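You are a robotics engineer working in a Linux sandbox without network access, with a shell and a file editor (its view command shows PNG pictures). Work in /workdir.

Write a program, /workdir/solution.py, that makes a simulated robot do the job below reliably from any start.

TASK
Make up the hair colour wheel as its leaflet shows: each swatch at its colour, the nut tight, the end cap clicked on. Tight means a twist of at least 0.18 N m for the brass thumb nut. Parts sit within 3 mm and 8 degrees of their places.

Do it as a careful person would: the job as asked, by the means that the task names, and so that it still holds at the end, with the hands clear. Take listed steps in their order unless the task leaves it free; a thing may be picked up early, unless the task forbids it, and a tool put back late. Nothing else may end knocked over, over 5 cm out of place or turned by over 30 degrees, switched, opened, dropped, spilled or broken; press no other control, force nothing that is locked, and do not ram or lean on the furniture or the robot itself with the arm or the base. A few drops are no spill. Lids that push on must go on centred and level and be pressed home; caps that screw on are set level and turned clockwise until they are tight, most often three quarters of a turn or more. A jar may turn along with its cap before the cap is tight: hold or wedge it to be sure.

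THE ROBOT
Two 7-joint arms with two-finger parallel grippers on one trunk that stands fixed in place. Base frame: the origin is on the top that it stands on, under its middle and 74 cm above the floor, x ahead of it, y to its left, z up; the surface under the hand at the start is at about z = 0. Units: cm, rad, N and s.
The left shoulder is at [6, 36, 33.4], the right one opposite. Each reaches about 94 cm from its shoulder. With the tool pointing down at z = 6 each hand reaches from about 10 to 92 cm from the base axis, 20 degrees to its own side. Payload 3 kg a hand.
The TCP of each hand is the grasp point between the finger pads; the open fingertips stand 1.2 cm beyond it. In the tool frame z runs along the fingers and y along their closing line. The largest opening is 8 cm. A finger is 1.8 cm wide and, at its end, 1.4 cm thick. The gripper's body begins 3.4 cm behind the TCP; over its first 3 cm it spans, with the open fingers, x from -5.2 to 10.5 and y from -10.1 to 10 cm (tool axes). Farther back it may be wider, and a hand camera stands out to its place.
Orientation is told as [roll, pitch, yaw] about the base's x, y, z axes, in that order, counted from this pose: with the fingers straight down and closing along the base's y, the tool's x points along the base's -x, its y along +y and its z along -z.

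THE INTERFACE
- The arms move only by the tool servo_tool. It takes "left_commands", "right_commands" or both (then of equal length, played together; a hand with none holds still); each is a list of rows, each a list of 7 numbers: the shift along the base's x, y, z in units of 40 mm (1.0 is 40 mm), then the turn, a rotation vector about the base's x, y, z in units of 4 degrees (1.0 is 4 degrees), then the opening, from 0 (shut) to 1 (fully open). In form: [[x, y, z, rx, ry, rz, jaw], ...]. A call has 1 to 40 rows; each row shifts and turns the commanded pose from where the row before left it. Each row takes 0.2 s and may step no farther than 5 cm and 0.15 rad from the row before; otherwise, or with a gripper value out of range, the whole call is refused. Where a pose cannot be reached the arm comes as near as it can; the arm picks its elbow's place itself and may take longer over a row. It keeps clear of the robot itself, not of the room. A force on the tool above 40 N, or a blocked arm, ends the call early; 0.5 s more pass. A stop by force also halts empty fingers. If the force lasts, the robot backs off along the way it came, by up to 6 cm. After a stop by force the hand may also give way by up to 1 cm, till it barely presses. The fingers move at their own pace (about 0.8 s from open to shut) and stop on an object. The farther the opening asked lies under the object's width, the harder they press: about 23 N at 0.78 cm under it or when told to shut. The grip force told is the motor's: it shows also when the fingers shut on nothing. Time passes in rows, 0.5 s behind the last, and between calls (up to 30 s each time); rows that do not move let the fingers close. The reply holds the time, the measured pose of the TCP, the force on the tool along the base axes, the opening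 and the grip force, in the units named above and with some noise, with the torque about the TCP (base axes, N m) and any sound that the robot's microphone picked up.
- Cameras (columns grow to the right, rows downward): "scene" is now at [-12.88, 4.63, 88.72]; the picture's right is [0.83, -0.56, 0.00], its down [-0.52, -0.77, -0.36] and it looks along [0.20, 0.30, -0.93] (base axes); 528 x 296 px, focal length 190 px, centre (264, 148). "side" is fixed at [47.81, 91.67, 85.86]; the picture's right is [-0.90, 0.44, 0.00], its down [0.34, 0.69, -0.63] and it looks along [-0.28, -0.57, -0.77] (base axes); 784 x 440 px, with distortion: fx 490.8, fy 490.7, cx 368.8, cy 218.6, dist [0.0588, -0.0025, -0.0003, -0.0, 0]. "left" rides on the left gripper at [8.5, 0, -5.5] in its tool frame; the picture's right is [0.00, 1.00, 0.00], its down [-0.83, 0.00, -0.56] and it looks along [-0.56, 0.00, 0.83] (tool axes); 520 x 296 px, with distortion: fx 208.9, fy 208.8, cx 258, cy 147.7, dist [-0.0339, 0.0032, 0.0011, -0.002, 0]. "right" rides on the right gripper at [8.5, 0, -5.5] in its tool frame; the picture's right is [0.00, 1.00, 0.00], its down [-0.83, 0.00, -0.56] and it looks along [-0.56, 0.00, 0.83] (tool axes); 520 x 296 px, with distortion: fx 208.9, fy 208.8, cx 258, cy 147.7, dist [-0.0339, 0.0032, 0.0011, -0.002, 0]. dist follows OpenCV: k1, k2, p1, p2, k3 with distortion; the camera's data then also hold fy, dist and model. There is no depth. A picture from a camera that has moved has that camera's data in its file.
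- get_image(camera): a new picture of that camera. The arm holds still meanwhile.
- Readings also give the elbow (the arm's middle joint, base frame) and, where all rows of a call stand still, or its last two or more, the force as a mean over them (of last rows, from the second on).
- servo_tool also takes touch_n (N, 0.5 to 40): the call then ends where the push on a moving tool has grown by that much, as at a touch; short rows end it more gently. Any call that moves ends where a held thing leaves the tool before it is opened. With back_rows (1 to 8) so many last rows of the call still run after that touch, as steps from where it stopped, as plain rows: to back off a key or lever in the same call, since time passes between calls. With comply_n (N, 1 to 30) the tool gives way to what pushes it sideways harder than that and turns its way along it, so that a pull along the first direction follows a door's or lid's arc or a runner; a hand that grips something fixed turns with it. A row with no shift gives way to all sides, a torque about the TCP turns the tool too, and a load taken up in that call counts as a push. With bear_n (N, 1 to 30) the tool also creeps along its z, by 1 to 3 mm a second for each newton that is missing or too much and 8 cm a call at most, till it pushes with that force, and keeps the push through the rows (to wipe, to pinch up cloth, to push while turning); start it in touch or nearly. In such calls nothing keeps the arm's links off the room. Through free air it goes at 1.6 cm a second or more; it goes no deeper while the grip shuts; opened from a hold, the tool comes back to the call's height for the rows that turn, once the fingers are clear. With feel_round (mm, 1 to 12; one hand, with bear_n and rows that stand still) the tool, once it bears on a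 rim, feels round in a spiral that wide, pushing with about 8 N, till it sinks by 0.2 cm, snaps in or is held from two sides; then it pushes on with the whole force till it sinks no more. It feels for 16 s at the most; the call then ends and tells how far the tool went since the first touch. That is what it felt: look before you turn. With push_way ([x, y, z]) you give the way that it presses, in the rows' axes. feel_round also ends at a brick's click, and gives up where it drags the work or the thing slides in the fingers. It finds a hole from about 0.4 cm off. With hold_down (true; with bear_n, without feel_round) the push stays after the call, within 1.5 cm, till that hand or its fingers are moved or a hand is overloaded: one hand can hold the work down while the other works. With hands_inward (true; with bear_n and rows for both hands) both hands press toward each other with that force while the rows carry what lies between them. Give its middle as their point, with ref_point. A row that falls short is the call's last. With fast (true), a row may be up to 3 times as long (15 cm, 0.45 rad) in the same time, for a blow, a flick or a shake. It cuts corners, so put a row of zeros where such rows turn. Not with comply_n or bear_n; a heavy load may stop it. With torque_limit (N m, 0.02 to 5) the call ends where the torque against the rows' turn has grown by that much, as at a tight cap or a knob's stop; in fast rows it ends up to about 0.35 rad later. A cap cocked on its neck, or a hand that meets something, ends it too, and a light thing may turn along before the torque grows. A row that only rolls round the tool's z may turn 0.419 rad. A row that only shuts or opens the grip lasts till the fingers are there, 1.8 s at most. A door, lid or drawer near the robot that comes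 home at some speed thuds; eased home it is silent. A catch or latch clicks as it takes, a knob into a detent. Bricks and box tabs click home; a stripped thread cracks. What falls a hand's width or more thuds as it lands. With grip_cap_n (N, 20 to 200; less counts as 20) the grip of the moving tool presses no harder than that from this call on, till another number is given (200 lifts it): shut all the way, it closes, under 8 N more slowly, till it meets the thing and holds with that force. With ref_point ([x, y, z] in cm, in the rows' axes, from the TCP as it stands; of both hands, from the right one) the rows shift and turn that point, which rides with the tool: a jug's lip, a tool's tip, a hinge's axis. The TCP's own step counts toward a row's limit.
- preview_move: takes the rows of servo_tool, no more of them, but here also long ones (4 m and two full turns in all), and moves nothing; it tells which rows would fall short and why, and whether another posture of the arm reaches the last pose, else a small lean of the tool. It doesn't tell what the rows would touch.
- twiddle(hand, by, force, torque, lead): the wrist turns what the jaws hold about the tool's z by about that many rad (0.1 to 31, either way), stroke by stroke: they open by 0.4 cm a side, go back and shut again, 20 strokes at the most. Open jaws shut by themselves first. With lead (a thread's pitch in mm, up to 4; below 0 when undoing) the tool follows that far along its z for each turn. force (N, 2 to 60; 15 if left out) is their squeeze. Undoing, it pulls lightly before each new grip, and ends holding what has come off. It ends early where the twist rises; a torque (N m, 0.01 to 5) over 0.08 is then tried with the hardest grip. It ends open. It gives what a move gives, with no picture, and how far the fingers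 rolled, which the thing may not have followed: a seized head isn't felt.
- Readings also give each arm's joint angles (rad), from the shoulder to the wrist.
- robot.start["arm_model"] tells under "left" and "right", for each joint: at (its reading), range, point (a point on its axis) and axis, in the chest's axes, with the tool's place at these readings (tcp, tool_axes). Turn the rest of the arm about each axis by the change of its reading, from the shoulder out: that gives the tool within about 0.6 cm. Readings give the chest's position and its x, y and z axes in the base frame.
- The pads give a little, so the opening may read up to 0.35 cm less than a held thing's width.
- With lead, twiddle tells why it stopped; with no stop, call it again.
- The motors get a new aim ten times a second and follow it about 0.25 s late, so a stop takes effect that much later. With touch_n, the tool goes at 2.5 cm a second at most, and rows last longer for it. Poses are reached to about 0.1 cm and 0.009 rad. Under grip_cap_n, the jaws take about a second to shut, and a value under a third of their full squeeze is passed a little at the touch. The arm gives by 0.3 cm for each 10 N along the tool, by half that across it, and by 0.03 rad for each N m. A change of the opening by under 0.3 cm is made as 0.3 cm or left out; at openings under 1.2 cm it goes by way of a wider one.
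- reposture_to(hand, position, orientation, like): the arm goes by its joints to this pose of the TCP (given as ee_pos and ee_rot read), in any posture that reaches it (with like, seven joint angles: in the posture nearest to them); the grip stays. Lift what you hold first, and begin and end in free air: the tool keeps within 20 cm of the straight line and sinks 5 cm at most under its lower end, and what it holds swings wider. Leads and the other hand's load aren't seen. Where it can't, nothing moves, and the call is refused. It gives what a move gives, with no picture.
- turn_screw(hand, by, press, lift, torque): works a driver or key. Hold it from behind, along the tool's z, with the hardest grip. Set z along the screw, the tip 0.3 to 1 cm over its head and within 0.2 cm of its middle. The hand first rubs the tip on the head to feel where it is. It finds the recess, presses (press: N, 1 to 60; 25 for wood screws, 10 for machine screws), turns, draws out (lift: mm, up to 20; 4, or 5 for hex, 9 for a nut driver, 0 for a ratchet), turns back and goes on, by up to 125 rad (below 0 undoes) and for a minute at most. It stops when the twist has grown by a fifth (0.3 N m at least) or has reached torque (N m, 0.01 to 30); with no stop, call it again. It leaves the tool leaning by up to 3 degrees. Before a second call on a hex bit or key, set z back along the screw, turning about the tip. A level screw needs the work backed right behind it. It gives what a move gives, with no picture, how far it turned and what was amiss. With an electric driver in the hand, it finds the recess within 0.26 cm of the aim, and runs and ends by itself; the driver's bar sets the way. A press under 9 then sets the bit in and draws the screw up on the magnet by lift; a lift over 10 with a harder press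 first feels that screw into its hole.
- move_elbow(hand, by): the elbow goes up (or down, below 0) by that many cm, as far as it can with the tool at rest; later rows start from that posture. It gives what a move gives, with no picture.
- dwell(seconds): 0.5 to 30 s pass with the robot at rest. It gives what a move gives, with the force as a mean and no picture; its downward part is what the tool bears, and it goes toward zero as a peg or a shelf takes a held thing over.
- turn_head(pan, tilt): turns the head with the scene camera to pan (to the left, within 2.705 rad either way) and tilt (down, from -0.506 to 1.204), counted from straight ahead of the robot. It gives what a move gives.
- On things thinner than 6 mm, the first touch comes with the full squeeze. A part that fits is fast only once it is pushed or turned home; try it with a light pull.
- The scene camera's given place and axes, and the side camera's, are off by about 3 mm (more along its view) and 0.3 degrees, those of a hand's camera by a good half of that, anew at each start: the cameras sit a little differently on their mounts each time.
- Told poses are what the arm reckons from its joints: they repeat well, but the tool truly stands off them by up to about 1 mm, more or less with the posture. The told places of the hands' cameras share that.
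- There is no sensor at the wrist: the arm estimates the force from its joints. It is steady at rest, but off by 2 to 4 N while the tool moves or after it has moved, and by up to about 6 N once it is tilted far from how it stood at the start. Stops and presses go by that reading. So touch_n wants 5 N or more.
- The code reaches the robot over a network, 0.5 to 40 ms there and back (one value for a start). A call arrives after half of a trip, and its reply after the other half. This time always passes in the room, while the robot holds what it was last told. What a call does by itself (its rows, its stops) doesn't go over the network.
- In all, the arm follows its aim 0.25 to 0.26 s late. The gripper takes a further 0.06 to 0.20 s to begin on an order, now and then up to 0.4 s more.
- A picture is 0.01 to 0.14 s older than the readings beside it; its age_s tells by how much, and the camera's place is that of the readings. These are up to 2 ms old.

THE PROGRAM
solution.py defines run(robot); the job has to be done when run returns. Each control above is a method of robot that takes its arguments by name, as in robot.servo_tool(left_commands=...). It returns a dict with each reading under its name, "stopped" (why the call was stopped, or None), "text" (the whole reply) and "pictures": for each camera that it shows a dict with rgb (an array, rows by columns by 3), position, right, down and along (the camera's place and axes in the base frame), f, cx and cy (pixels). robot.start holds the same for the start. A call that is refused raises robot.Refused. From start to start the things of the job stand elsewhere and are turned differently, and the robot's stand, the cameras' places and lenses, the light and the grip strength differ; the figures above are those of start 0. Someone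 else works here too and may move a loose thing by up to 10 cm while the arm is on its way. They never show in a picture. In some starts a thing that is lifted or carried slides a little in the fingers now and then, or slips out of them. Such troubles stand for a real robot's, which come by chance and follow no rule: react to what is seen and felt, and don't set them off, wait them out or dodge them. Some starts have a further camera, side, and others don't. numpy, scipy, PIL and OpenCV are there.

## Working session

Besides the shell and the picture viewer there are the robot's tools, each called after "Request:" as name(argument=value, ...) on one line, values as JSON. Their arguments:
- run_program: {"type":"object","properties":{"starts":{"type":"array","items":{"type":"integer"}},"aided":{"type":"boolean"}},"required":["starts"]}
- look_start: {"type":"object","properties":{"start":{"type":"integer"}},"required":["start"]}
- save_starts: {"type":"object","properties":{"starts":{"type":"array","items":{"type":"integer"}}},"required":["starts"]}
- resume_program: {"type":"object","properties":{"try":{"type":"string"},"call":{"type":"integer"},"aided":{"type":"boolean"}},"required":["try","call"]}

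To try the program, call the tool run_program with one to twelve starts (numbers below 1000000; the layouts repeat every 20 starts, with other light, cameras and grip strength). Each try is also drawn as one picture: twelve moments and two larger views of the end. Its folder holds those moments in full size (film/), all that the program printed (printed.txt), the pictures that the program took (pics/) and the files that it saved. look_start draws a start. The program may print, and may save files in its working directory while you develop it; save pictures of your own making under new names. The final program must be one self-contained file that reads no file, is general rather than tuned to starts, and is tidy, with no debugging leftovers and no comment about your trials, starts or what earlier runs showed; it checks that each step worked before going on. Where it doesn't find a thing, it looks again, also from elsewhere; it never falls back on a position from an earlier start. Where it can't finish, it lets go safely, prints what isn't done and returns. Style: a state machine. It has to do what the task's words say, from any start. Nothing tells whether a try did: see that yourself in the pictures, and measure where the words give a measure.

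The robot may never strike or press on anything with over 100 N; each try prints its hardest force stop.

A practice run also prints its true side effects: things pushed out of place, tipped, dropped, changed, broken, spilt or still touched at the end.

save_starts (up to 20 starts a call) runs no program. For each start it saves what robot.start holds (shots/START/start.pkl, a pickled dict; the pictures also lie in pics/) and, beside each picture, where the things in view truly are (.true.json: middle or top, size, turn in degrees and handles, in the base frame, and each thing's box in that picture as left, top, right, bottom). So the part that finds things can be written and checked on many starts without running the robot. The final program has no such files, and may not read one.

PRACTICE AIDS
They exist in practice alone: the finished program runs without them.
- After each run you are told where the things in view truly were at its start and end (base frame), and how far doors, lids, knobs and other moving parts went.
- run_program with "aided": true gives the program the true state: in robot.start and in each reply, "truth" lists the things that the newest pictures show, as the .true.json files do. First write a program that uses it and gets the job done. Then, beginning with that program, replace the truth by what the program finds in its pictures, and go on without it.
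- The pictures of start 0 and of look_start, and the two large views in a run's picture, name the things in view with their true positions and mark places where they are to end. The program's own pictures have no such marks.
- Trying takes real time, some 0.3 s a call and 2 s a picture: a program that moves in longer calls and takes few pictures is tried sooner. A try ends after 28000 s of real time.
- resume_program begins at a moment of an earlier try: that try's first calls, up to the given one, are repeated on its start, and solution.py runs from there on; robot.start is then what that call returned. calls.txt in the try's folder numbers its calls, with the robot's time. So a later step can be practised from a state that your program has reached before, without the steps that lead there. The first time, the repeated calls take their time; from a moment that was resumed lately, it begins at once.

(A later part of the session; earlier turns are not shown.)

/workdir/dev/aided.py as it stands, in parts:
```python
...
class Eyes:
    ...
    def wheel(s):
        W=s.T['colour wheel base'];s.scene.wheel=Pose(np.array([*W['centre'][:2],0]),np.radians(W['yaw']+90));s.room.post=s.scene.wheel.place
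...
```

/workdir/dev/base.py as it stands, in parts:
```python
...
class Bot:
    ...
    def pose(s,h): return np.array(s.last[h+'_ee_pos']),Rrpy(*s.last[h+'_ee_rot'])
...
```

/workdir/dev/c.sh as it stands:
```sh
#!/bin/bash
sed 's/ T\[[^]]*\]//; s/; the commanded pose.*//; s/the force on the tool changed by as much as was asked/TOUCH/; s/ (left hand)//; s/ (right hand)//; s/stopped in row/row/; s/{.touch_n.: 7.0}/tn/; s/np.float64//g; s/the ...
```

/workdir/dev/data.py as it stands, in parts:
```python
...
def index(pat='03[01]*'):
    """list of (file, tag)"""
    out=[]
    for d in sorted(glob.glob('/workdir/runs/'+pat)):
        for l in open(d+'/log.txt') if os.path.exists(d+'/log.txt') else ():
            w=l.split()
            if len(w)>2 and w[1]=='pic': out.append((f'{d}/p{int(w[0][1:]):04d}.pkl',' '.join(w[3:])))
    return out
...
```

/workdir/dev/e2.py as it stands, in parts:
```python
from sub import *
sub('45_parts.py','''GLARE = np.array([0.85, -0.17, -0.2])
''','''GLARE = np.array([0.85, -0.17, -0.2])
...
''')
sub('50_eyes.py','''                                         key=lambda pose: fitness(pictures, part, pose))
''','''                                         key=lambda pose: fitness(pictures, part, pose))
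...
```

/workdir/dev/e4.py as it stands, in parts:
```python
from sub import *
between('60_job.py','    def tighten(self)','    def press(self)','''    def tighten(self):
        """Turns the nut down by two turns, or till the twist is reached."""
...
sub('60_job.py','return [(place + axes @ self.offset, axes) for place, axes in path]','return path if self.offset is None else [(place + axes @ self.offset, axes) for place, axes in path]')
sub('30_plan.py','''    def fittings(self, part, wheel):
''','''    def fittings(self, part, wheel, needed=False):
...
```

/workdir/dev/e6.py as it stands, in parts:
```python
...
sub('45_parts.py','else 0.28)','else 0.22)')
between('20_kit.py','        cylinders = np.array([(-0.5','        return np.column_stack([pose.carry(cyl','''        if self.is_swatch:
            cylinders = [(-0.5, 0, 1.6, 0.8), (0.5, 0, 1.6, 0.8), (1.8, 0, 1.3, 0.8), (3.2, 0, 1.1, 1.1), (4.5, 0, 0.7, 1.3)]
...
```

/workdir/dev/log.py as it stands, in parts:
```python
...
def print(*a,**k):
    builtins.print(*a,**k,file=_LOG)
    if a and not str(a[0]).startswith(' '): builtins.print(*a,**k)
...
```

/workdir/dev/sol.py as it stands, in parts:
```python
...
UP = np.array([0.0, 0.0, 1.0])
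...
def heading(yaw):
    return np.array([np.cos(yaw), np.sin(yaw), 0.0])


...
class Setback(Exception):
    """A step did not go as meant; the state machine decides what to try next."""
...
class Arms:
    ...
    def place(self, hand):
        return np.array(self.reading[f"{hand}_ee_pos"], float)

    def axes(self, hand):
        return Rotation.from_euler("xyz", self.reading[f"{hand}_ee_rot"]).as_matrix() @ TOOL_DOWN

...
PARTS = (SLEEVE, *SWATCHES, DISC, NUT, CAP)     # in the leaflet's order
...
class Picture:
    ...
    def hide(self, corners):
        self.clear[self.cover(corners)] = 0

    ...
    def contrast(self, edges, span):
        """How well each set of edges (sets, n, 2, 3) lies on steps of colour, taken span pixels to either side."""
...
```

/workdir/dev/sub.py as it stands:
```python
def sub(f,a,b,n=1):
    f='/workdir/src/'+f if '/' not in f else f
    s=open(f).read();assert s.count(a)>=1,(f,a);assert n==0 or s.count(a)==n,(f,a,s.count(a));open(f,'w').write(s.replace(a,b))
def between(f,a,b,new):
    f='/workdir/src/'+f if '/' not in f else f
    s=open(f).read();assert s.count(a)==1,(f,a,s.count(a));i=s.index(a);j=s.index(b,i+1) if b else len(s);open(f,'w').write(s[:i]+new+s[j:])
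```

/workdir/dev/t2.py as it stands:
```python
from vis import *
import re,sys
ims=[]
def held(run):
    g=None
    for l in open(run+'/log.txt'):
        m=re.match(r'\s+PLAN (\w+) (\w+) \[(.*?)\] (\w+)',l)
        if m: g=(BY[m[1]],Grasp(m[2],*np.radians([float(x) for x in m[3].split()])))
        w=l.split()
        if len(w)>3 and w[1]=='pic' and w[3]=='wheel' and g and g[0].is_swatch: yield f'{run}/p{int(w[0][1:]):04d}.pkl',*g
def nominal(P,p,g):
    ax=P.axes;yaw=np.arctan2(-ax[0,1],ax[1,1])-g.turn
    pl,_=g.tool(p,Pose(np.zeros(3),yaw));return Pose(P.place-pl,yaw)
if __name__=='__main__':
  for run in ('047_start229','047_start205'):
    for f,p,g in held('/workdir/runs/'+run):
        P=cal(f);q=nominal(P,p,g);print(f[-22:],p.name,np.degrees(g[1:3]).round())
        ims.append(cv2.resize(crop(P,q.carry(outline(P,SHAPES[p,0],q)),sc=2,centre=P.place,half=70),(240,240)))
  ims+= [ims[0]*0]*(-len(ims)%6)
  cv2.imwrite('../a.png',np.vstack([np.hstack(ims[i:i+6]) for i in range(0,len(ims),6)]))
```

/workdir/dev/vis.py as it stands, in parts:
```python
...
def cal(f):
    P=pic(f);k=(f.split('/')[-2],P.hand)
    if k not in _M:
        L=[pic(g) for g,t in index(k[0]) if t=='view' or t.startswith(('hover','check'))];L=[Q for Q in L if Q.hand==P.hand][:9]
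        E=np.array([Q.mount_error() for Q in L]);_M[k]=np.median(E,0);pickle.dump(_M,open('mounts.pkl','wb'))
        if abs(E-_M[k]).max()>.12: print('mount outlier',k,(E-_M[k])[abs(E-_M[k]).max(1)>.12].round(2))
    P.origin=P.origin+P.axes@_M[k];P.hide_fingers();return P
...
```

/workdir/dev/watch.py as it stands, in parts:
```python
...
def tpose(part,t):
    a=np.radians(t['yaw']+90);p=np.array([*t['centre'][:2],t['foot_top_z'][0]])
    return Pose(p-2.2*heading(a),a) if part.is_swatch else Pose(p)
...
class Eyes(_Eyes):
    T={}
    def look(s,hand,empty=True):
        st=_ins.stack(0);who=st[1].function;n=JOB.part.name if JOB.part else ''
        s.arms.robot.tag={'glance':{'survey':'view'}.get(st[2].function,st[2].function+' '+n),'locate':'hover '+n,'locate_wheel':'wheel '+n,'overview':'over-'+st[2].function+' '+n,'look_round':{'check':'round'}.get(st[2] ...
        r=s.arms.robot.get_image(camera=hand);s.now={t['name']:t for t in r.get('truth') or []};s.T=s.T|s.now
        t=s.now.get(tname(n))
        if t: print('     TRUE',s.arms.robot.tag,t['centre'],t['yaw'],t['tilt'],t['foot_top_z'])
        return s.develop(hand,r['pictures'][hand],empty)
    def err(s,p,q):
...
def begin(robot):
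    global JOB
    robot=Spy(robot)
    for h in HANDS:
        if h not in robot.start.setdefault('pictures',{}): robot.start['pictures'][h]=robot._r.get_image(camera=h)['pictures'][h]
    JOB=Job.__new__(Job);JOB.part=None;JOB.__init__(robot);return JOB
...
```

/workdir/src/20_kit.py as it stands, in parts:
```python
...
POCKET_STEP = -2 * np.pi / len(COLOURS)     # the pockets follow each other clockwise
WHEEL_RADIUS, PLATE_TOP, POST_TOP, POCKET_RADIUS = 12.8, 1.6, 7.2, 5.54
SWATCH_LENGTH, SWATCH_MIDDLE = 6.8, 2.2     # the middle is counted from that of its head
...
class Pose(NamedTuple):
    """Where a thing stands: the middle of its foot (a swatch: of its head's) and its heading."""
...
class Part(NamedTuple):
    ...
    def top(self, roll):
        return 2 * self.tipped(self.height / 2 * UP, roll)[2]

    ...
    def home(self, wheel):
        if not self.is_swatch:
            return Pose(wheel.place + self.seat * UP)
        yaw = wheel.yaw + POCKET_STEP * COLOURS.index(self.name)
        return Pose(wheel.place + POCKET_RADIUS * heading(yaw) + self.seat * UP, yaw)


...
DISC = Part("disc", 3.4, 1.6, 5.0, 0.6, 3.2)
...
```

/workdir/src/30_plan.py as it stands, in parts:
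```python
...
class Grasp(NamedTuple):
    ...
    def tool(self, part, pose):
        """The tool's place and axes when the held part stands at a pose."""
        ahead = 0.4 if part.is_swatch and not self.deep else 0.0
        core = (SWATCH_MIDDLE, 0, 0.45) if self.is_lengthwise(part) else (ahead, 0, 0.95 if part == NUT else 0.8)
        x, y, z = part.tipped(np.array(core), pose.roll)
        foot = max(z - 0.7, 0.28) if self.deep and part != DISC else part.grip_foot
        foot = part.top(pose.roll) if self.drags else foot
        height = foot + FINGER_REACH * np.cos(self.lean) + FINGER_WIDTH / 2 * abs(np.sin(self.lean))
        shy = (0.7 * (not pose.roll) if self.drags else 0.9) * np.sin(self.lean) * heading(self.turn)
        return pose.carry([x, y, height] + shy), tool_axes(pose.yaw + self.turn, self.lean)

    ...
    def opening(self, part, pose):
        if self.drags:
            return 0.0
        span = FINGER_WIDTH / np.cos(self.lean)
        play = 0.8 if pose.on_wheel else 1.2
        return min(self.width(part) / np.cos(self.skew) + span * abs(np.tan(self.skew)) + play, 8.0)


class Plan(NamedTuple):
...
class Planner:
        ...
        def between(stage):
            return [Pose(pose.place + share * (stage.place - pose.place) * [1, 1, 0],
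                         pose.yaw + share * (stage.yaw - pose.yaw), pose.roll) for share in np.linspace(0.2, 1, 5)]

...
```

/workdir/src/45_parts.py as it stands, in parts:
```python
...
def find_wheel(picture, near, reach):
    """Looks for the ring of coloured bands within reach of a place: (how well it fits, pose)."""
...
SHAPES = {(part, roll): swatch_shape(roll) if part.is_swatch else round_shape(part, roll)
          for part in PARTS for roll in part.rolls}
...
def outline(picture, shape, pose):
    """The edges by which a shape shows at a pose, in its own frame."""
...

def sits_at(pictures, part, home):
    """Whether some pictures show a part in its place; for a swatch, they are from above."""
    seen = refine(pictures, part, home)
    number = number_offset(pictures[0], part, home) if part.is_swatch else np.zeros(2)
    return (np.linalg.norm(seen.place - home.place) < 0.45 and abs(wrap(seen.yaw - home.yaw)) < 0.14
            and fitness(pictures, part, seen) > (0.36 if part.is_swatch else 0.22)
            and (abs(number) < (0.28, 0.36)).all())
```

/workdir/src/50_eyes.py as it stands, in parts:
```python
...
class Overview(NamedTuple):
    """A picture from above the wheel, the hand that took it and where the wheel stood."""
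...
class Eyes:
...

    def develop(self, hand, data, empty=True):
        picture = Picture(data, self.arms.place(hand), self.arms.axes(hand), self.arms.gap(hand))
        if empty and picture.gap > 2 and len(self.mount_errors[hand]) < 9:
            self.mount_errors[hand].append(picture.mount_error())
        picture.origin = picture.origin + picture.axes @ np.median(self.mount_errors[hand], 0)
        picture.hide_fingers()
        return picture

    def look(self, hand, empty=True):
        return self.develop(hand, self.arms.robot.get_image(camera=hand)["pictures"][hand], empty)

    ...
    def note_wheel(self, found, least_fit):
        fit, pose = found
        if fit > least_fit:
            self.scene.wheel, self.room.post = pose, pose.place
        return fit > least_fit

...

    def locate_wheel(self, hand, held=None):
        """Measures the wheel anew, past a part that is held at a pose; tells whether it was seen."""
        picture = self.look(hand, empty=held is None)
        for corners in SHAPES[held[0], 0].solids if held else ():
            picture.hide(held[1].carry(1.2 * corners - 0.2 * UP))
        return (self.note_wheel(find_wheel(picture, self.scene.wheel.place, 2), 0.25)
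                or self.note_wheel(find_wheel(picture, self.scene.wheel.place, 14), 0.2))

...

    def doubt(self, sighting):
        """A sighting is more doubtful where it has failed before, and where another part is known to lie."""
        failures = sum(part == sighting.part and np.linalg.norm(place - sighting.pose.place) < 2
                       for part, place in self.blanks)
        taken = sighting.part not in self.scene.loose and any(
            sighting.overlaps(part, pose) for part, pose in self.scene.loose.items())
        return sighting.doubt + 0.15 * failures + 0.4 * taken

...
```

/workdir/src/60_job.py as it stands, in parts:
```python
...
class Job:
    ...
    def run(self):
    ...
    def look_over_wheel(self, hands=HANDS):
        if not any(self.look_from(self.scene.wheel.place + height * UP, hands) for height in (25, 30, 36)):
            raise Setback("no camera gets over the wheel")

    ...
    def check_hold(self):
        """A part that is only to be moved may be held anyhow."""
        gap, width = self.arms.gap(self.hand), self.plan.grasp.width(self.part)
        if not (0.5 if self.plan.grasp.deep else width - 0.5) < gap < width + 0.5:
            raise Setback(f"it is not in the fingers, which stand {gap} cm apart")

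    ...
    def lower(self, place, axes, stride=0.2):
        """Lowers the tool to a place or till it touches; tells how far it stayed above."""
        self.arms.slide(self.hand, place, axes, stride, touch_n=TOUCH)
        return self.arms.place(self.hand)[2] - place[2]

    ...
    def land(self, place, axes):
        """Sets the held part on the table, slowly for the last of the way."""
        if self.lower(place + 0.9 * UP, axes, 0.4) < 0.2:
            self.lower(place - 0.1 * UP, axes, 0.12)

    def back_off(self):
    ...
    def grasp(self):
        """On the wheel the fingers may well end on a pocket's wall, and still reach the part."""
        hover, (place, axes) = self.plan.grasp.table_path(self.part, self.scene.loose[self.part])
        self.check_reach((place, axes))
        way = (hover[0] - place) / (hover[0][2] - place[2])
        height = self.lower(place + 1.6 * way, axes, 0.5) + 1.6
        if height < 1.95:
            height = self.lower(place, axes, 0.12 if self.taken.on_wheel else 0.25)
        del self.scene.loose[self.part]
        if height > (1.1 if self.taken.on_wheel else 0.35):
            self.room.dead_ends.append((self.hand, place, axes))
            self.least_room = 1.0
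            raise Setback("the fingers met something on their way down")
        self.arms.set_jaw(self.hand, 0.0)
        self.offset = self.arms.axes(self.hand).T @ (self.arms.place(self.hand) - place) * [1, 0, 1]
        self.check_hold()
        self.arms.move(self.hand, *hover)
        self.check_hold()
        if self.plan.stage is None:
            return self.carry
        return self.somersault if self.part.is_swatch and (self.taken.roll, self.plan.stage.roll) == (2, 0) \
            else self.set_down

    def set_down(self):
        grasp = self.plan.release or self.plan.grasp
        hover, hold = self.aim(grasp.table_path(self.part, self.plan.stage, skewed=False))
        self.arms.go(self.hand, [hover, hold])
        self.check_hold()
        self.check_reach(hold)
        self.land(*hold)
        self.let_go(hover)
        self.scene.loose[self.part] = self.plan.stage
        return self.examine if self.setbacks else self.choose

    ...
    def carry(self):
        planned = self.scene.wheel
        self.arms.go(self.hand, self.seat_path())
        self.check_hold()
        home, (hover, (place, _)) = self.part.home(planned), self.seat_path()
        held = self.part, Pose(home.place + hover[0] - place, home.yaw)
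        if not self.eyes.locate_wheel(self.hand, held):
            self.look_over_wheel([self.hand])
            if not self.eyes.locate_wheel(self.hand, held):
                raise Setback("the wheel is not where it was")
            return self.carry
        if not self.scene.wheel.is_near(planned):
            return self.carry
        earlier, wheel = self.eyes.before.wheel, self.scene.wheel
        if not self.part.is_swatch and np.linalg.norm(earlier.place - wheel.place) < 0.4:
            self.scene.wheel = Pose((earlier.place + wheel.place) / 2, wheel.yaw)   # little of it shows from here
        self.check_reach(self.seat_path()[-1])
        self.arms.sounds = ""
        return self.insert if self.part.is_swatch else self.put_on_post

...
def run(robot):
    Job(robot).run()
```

```bash
cd /workdir; rm -rf src_v4; cp -r src src_v4; cd dev; cat > e1.py <<'E'
from sub import *
sub('20_kit.py','WHEEL_RADIUS, PLATE_TOP, POST_TOP, POCKET_RADIUS = 12.8, 1.6, 7.2, 5.54','WHEEL_RADIUS, POCKET_RADIUS = 12.8, 5.54\nPLATE_TOP, POCKET_TOP, POST_TOP = 1.6, 2.25, 7.2')
sub('30_plan.py','''        foot = max(z - 0.7, 0.28) if self.deep and part != DISC else part.grip_foot
        foot = part.top(pose.roll) if self.drags else foot
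''','''        if self.drags:
            foot = part.top(pose.roll)
        elif self.deep and part != DISC:
            foot = max(z - 0.7, 0.28, (POCKET_TOP - pose.place[2]) * pose.on_wheel)
        else:
            foot = part.grip_foot
''')
sub('45_parts.py','''def sits_at(''','''def has_slid(picture, part, pose):
    """Whether a held swatch's head shows much better elsewhere between the fingers than at a pose."""
    shape = SHAPES[part, 0]
    edges = pose.carry(outline(picture, shape._replace(solids=shape.solids[:1]), pose))
    shifts = np.linspace(-0.9, 0.9, 37)
    fits = picture.contrast(edges + shifts[:, None, None, None] * picture.axes[:, 0], 1.5)
    return fits.max() > fits[abs(shifts) < 0.26].max() + 0.3


def sits_at(''')
sub('50_eyes.py','def develop(self, hand, data, empty=True):','def develop(self, hand, data):')
sub('50_eyes.py','if empty and picture.gap > 2 and','if self.arms.jaw[hand] > 2 and')
sub('50_eyes.py','''    def look(self, hand, empty=True):
        return self.develop(hand, self.arms.robot.get_image(camera=hand)["pictures"][hand], empty)''','''    def look(self, hand):
        return self.develop(hand, self.arms.robot.get_image(camera=hand)["pictures"][hand])''')
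between('50_eyes.py','    def locate_wheel(','    def doubt(','''    def track_wheel(self, picture, least_fit):
        """Looks for the wheel where it stood, and then farther round; tells whether it was seen."""
        return any(self.note_wheel(find_wheel(picture, self.scene.wheel.place, reach), least_fit) for reach in (2, 14))

    def locate_wheel(self, hand, part=None, pose=None):
        """Measures the wheel anew, past a part that is held at a pose; tells whether it was seen."""
        picture = self.look(hand)
        if part and part.is_swatch and has_slid(picture, part, pose):
            raise Setback("it has slid in the fingers")
        for corners in SHAPES[part, 0].solids if part else ():
            picture.hide(pose.carry(1.2 * corners - 0.2 * UP))
        return self.track_wheel(picture, 0.25)

    def overview(self, hand):
        picture = self.look(hand)
        self.track_wheel(picture, 0.4)
        return Overview(picture, hand, self.scene.wheel)

''')
sub('60_job.py','''        held = self.part, Pose(home.place + hover[0] - place, home.yaw)
        if not self.eyes.locate_wheel(self.hand, held):
            self.look_over_wheel([self.hand])
            if not self.eyes.locate_wheel(self.hand, held):
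''','''        if not self.eyes.locate_wheel(self.hand, self.part, Pose(home.place + hover[0] - place, home.yaw)):
            self.look_over_wheel([self.hand])
            if not self.eyes.locate_wheel(self.hand):
''')
sub('60_job.py','''        self.offset = self.arms.axes(self.hand).T @ (self.arms.place(self.hand) - place) * [1, 0, 1]
        self.check_hold()
''','''        self.check_hold()
        self.offset = self.arms.axes(self.hand).T @ (self.arms.place(self.hand) - place) * [1, 0, 1]
''')
sub('60_job.py','''        """Sets the held part on the table, slowly for the last of the way."""
        if self.lower(place + 0.9 * UP, axes, 0.4) < 0.2:
            self.lower(place - 0.1 * UP, axes, 0.12)
''','''        """Sets the held part on the table, slowly for the last of the way; tells whether it got right down."""
        return self.lower(place + 0.9 * UP, axes, 0.4) < 0.2 and self.lower(place - 0.1 * UP, axes, 0.12) < 0.6
''')
sub('60_job.py','''        self.land(*hold)
''','''        landed = self.land(*hold)
''')
sub('60_job.py','return self.examine if self.setbacks else self.choose','return self.choose if landed and not self.setbacks else self.examine')
sub('./watch.py','def look(s,hand,empty=True):','def look(s,hand):')
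sub('./watch.py',"r['pictures'][hand],empty)","r['pictures'][hand])")
E
python e1.py; grep -n "land(" ../src/*.py
# how well does the wheel fit in the 'wheel' pictures; and how early do set-downs touch?
cat > t5.py <<'E'
from t2 import *
import glob
from multiprocessing import Pool
def one(run):
    out=[];I=index(run.split('/')[-1]);W=None
    for f,t in I:
        if t.startswith('over-') or t.startswith('wheel'):
            P=cal(f)
            if W is None: W=find_wheel(P,P.origin,4)[1]
            a,A=find_wheel(P,W.place,2);b,B=find_wheel(P,W.place,14)
            out.append((t.split()[0][:4],a,b,np.linalg.norm(A.place-B.place),f[-22:],t))
            if t.startswith('over-'): W=B
    return out
R=sum(Pool(4).map(one,sorted(glob.glob('/workdir/runs/047_*'))),[])
for k in('over','whee'): print(k,np.percentile([r[1] for r in R if r[0]==k],[0,2,10,50]))
for r in R:
    if r[3]>.3 or r[1]<.3: print(np.round(r[1:4],2),*r[4:])
E
./mk.sh < watch.py; python t5.py 2>&1 | grep -v outlier
```

```text
../src/60_job.py:116:    def land(self, place, axes):
../src/60_job.py:290:        landed = self.land(*hold)
over [-0.181  0.52   0.929  0.983]
whee [0.282 0.32  0.426 0.543]
[0.29 0.48 0.  ] 047_start200/p0048.pkl wheel sleeve
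[0.28 0.28 0.  ] 047_start200/p0381.pkl wheel disc
[-0.18  0.52  6.88] 047_start229/p0282.pkl over-search gold
```

```bash
cd /workdir/dev; cat > e1.py <<'E'
from sub import *
between('50_eyes.py','    def track_wheel(','    def locate_wheel(','''    def track_wheel(self, picture, least_fit):
        """Takes the wheel to be about where it stood, unless it shows better elsewhere; tells whether it was seen."""
        near, far = (find_wheel(picture, self.scene.wheel.place, reach) for reach in (2, 14))
        return self.note_wheel(far if far[0] > near[0] + 0.1 else near, least_fit)

''')
E
python e1.py
cat > x3.py <<'E'
def run(robot):
    J=begin(robot);J.hand='left';J.scene.wheel=Pose(np.array([31,-14.6,0]),0.005);J.room.post=J.scene.wheel.place
    a=np.radians(-1);J.room.leaflet=Pose(np.array([59.3,-5.5,0])-9.65*heading(a),a)
    T=dict(white=(18.3,12.2,-170),grey=(10.2,-21.5,70),blue=(25.5,6.4,-49),green=(42.9,14.7,-115),purple=(42.1,-32.4,13),disc=(45.2,-56.4,0),nut=(12.4,-54.8,0),cap=(26.3,13.3,0))
    B={p.name:p for p in PARTS}
    J.scene.loose={B[n]:tpose(B[n],dict(centre=[x,y,0],yaw=w,foot_top_z=[0])) for n,(x,y,w) in T.items()}
    J.part=B['gold'];J.scene.fitted=list(PARTS[:5]);J.taken=Pose(np.array([35.,-35,0]))
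    J.scene.loose[J.part]=Pose(np.array([25.5,-18.6,1.8]),J.part.home(J.scene.wheel).yaw)
    J.eyes.before=J.eyes.overview('left');J.setbacks=1
    J.start=J.examine;tick=J.tick_off
    def stop(): tick();return None
    J.tick_off=stop;J.run()
E
cat watch.py x3.py | ./mk.sh
```

```text
(no output)
```

Request:
resume_program(try="047_start229", call=215)

```text
start 229: the program ran to its end; ended at 720 s after 193 calls; force stops 0; side effects: none; picture: runs/048_start229/film.png
truly, at the start (base frame, cm): colour wheel base middle [31.0, -14.5, 3.6], turned -90.0 degrees; black hair swatch middle [25.1, -34.9, 0.8], turned -76.0 degrees; brown hair swatch middle [41.4, 7.3, 0.8], turned 116.0 degrees; red hair swatch middle [36.5, -41.4, 0.8], turned -104.0 degrees; orange hair swatch middle [5.6, -11.0, 0.8], turned -19.0 degrees; gold hair swatch middle [18.9, -42.9, 0.8], turned -47.0 degrees; white hair swatch middle [18.3, 12.2, 0.8], turned -170.0 degrees; grey hair swatch middle [10.2, -21.5, 0.8], turned 70.0 degrees; blue hair swatch middle [25.5, 6.4, 0.8], turned -49.0 degrees; green hair swatch middle [42.9, 14.7, 0.8], turned -115.0 degrees; purple hair swatch middle [42.0, -32.4, 0.8], turned 13.0 degrees; spacer sleeve middle [18.3, 28.0, 0.8], turned 98.0 degrees; clamp disc middle [45.2, -56.4, 0.8], turned -44.0 degrees; brass thumb nut middle [12.4, -54.8, 0.7], turned -44.0 degrees; pink end cap middle [26.3, 13.3, 0.9], turned 180.0 degrees; wheel leaflet middle [59.3, -5.5, 13.3], turned -91.0 degrees
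truly, at the end (base frame, cm): colour wheel base middle [31.0, -14.5, 3.6], turned -90.0 degrees; black hair swatch middle [38.7, -14.5, 2.4], turned -90.0 degrees; brown hair swatch middle [37.3, -19.0, 2.4], turned -126.0 degrees; red hair swatch middle [33.4, -21.8, 2.4], turned -162.0 degrees; orange hair swatch middle [28.7, -21.8, 2.4], turned 162.0 degrees; gold hair swatch middle [24.8, -19.1, 2.4], turned 126.0 degrees; white hair swatch middle [18.3, 12.2, 0.8], turned -170.0 degrees; grey hair swatch middle [10.2, -21.5, 0.8], turned 70.0 degrees; blue hair swatch middle [25.5, 6.4, 0.8], turned -49.0 degrees; green hair swatch middle [42.9, 14.7, 0.8], turned -115.0 degrees; purple hair swatch middle [42.1, -32.4, 0.8], turned 13.0 degrees; spacer sleeve middle [31.0, -14.5, 2.4], turned 18.0 degrees; clamp disc middle [45.2, -56.4, 0.8], turned -44.0 degrees; brass thumb nut middle [12.4, -54.8, 0.7], turned -44.0 degrees; pink end cap middle [26.3, 13.3, 0.9], turned 180.0 degrees
gold: it is not in the fingers, which stand 2.11 cm apart
gold: it is not in the fingers, which stand 2.11 cm apart
Not done: white, grey, blue, green, purple, disc, nut, cap
```

```bash
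cd /workdir/runs/048_start229; grep -v "repos\|pic " log.txt | ../../dev/c.sh | cut -c1-150
```

```text
  #4 t365.3 servo l  p[24.64,-19.24,9.6] r[-0.002,0.005,1.745] F[-1.1,-0.5,-0.3] g7.97 
     SEE 11 gold n3 r0 [ 25.5 -18.7   1.9] f0.60
  #12 t383.9 servo l  p[24.63,-19.26,9.57] r[0.002,-0.004,0.0] F[-2.4,-1.2,1.9] g2.27 
     PLAN gold left [0. 0. 0.] fetch [38.   3.4  0. ] room 0.69
     SEE 15 gold n1 r0 [ 25.5 -18.6   1.9] f0.59
  #17 t391.1 servo l tn p[25.54,-18.48,5.02] r[0.0,0.0,-2.483] F[-0.1,-0.6,-0.2] g2.27 
  #18 t394.4 servo l tn p[25.4,-18.64,3.46] r[0.0,0.0,-2.483] F[-1.9,-2.2,0.3] g2.27 
  #19 t395.3 servo l  p[25.41,-18.63,3.46] r[0.004,-0.008,-2.49] F[-1.6,-2.4,-0.2] g2.11 
gold: it is not in the fingers, which stand 2.11 cm apart
  #20 t396.4 servo l  p[25.41,-18.63,3.45] r[0.004,-0.009,-2.482] F[-1.7,-2.1,-0.2] g3.14 
  #22 t397.7 servo l  p[25.36,-18.61,10.03] r[0.004,-0.009,-2.48] F[-1.6,-2.0,1.3] g3.14 
  #25 t403.2 servo l  p[31.07,-9.73,16.18] r[0.004,0.49,1.569] F[-0.3,-1.1,-1.1] g7.97 
     SITS 26 gold False [-0.06 -0.04  0.  ] 0.43
  #40 t432.1 servo r  p[14.03,-62.92,23.14] r[0.0,0.483,-1.571] F[1.7,-0.9,-0.4] g8.0 
     SEE 72 gold n3 r0 [ 25.5 -18.6   1.8] f0.59
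  #78 t511.0 servo l  p[4.73,80.71,42.47] r[-0.007,0.003,0.799] F[-0.4,-0.8,0.1] g2.3 
     PLAN gold left [0. 0. 0.] fetch [38.   3.4  0. ] room 0.69
     SEE 82 gold n1 r0 [ 25.3 -18.7   1.8] f0.58
  #84 t520.4 servo l tn p[25.31,-18.75,4.99] r[0.002,-0.005,-2.48] F[0.3,-0.9,0.6] g2.3 
  #85 t523.5 servo l tn p[25.34,-18.76,3.49] r[0.004,-0.003,-2.48] F[-1.2,-2.5,1.0] g2.3 
  #86 t524.4 servo l  p[25.31,-18.73,3.48] r[0.0,0.002,-2.49] F[-1.6,-2.2,0.4] g2.11 
gold: it is not in the fingers, which stand 2.11 cm apart
  #87 t525.3 servo l  p[25.31,-18.73,3.49] r[0.002,0.0,-2.482] F[-1.1,-2.6,0.2] g3.14 
  #89 t526.6 servo l  p[25.42,-18.71,10.03] r[0.002,0.0,-2.482] F[-0.8,-2.2,-0.1] g3.14 
  #92 t532.1 servo l  p[31.05,-9.67,16.15] r[-0.005,0.491,1.565] F[0.0,-0.6,0.1] g8.0 
     SITS 93 gold False [-0.05 -0.04  0.  ] 0.43
     SEE 137 gold n3 r0 [ 25.5 -18.6   1.8] f0.59
  #141 t638.9 servo l  p[4.68,80.71,42.48] r[-0.007,0.004,0.803] F[0.3,-0.6,-0.3] g2.27 
     PLAN gold left [0. 0. 0.] fetch [38.   3.4  0. ] room 0.72
     SEE 145 gold n1 r0 [ 25.5 -18.6   1.8] f0.60
  #147 t648.2 servo l tn p[25.56,-18.64,5.13] r[-0.002,-0.004,-2.496] F[-1.0,0.9,0.2] g2.27 
  #148 t651.7 servo l tn p[25.61,-18.65,3.55] r[0.007,0.0,-2.496] F[-0.1,-2.3,1.6] g2.27 
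  #149 t652.6 servo l  p[25.56,-18.61,3.55] r[0.003,0.0,-2.497] F[-1.8,0.1,3.2] g1.44 
  #150 t653.7 servo l  p[25.57,-18.58,9.33] r[0.005,0.0,-2.496] F[0.5,-1.5,-0.8] g1.44 
  #154 t660.0 servo l tn p[37.94,3.41,2.43] r[-0.002,0.0,0.0] F[-0.3,-2.6,1.0] g1.44 
  #155 t662.2 servo l tn p[37.96,3.37,1.89] r[0.004,-0.005,0.002] F[-0.9,-0.8,0.1] g1.44 row 8: TOUCH
  #156 t663.1 servo l  p[37.96,3.37,1.88] r[0.004,-0.003,0.002] F[-1.3,-0.6,-0.8] g2.34 
  #157 t664.1 servo l  p[37.89,3.39,5.6] r[-0.004,0.005,-0.009] F[-1.1,-1.6,-0.7] g2.34 
  #159 t667.4 servo l  p[39.07,3.4,7.8] r[0.0,-0.004,-0.698] F[-1.2,-1.0,-1.2] g7.97 
     SEE 166 gold n3 r0 [38.1  3.4  0. ] f0.61
  #167 t682.1 servo l  p[39.14,3.37,7.8] r[0.0,0.004,1.047] F[-1.2,-1.8,-1.0] g2.69 
     PLAN gold left [0. 0. 0.] direct None room 3.81
     SEE 169 gold n1 r0 [38.1  3.4  0. ] f0.61
  #171 t686.6 servo l tn p[38.51,3.44,3.44] r[-0.002,0.0,-0.016] F[-1.3,-2.1,0.7] g2.69 
  #172 t688.6 servo l tn p[38.41,3.42,1.76] r[-0.002,0.0,-0.016] F[-0.8,-0.8,0.5] g2.69 
  #173 t689.5 servo l  p[38.42,3.42,1.75] r[0.004,0.007,-0.016] F[-1.2,-0.4,0.0] g1.41 
  #174 t690.8 servo l  p[38.38,3.4,7.86] r[-0.002,0.0,-0.025] F[-0.3,-0.6,-0.3] g1.41 
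  #179 t698.2 servo l tn p[26.01,-18.3,4.32] r[-0.002,-0.002,-2.512] F[-1.6,0.9,0.9] g1.41 
  #180 t700.6 servo l tn p[26.02,-18.33,3.71] r[-0.002,-0.002,-2.512] F[-2.3,0.0,0.9] g1.41 row 9: TOUCH
  #181 t702.9 servo l {'touch_n': 10} p[26.39,-18.02,3.73] r[0.005,0.0,-2.51] F[-4.0,-1.1,0.1] g1.41 
  #182 t704.7 servo l tn p[26.39,-18.02,3.56] r[0.002,0.008,-2.51] F[-3.1,-1.2,-0.5] g1.41 row 6: TOUCH
  #183 t706.1 servo l  p[26.52,-17.97,3.56] r[0.002,0.008,-2.51] F[-1.4,-1.7,-0.6] g2.11 
  #184 t707.5 servo l  p[26.34,-17.99,9.72] r[-0.004,-0.003,-2.51] F[0.2,-0.3,0.4] g2.11 
  #187 t713.6 servo l  p[31.06,-9.68,16.18] r[0.0,0.489,1.571] F[-2.2,-1.2,-0.5] g8.0 
     SITS 188 gold True [0.04 0.16 0.  ] 0.65
Not done: white, grey, blue, green, purple, disc, nut, cap
```

```bash
cd /workdir/dev; cat > e1.py <<'E'
from sub import *
sub('20_kit.py','PLATE_TOP, POCKET_TOP, POST_TOP = 1.6, 2.25, 7.2','PLATE_TOP, POCKET_TOP, POST_TOP = 1.6, 2.3, 7.2')
sub('30_plan.py','''        elif self.deep and part != DISC:
            foot = max(z - 0.7, 0.28, (POCKET_TOP - pose.place[2]) * pose.on_wheel)
''','''        elif self.deep and part.is_swatch and pose.on_wheel:    # so as not to seize a pocket's walls
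            foot = max(POCKET_TOP + 0.15 - pose.place[2], 0.28)
        elif self.deep and part != DISC:
            foot = max(z - 0.7, 0.28)
''')
E
python e1.py; ./mk.sh < watch.py
```

```text
(no output)
```

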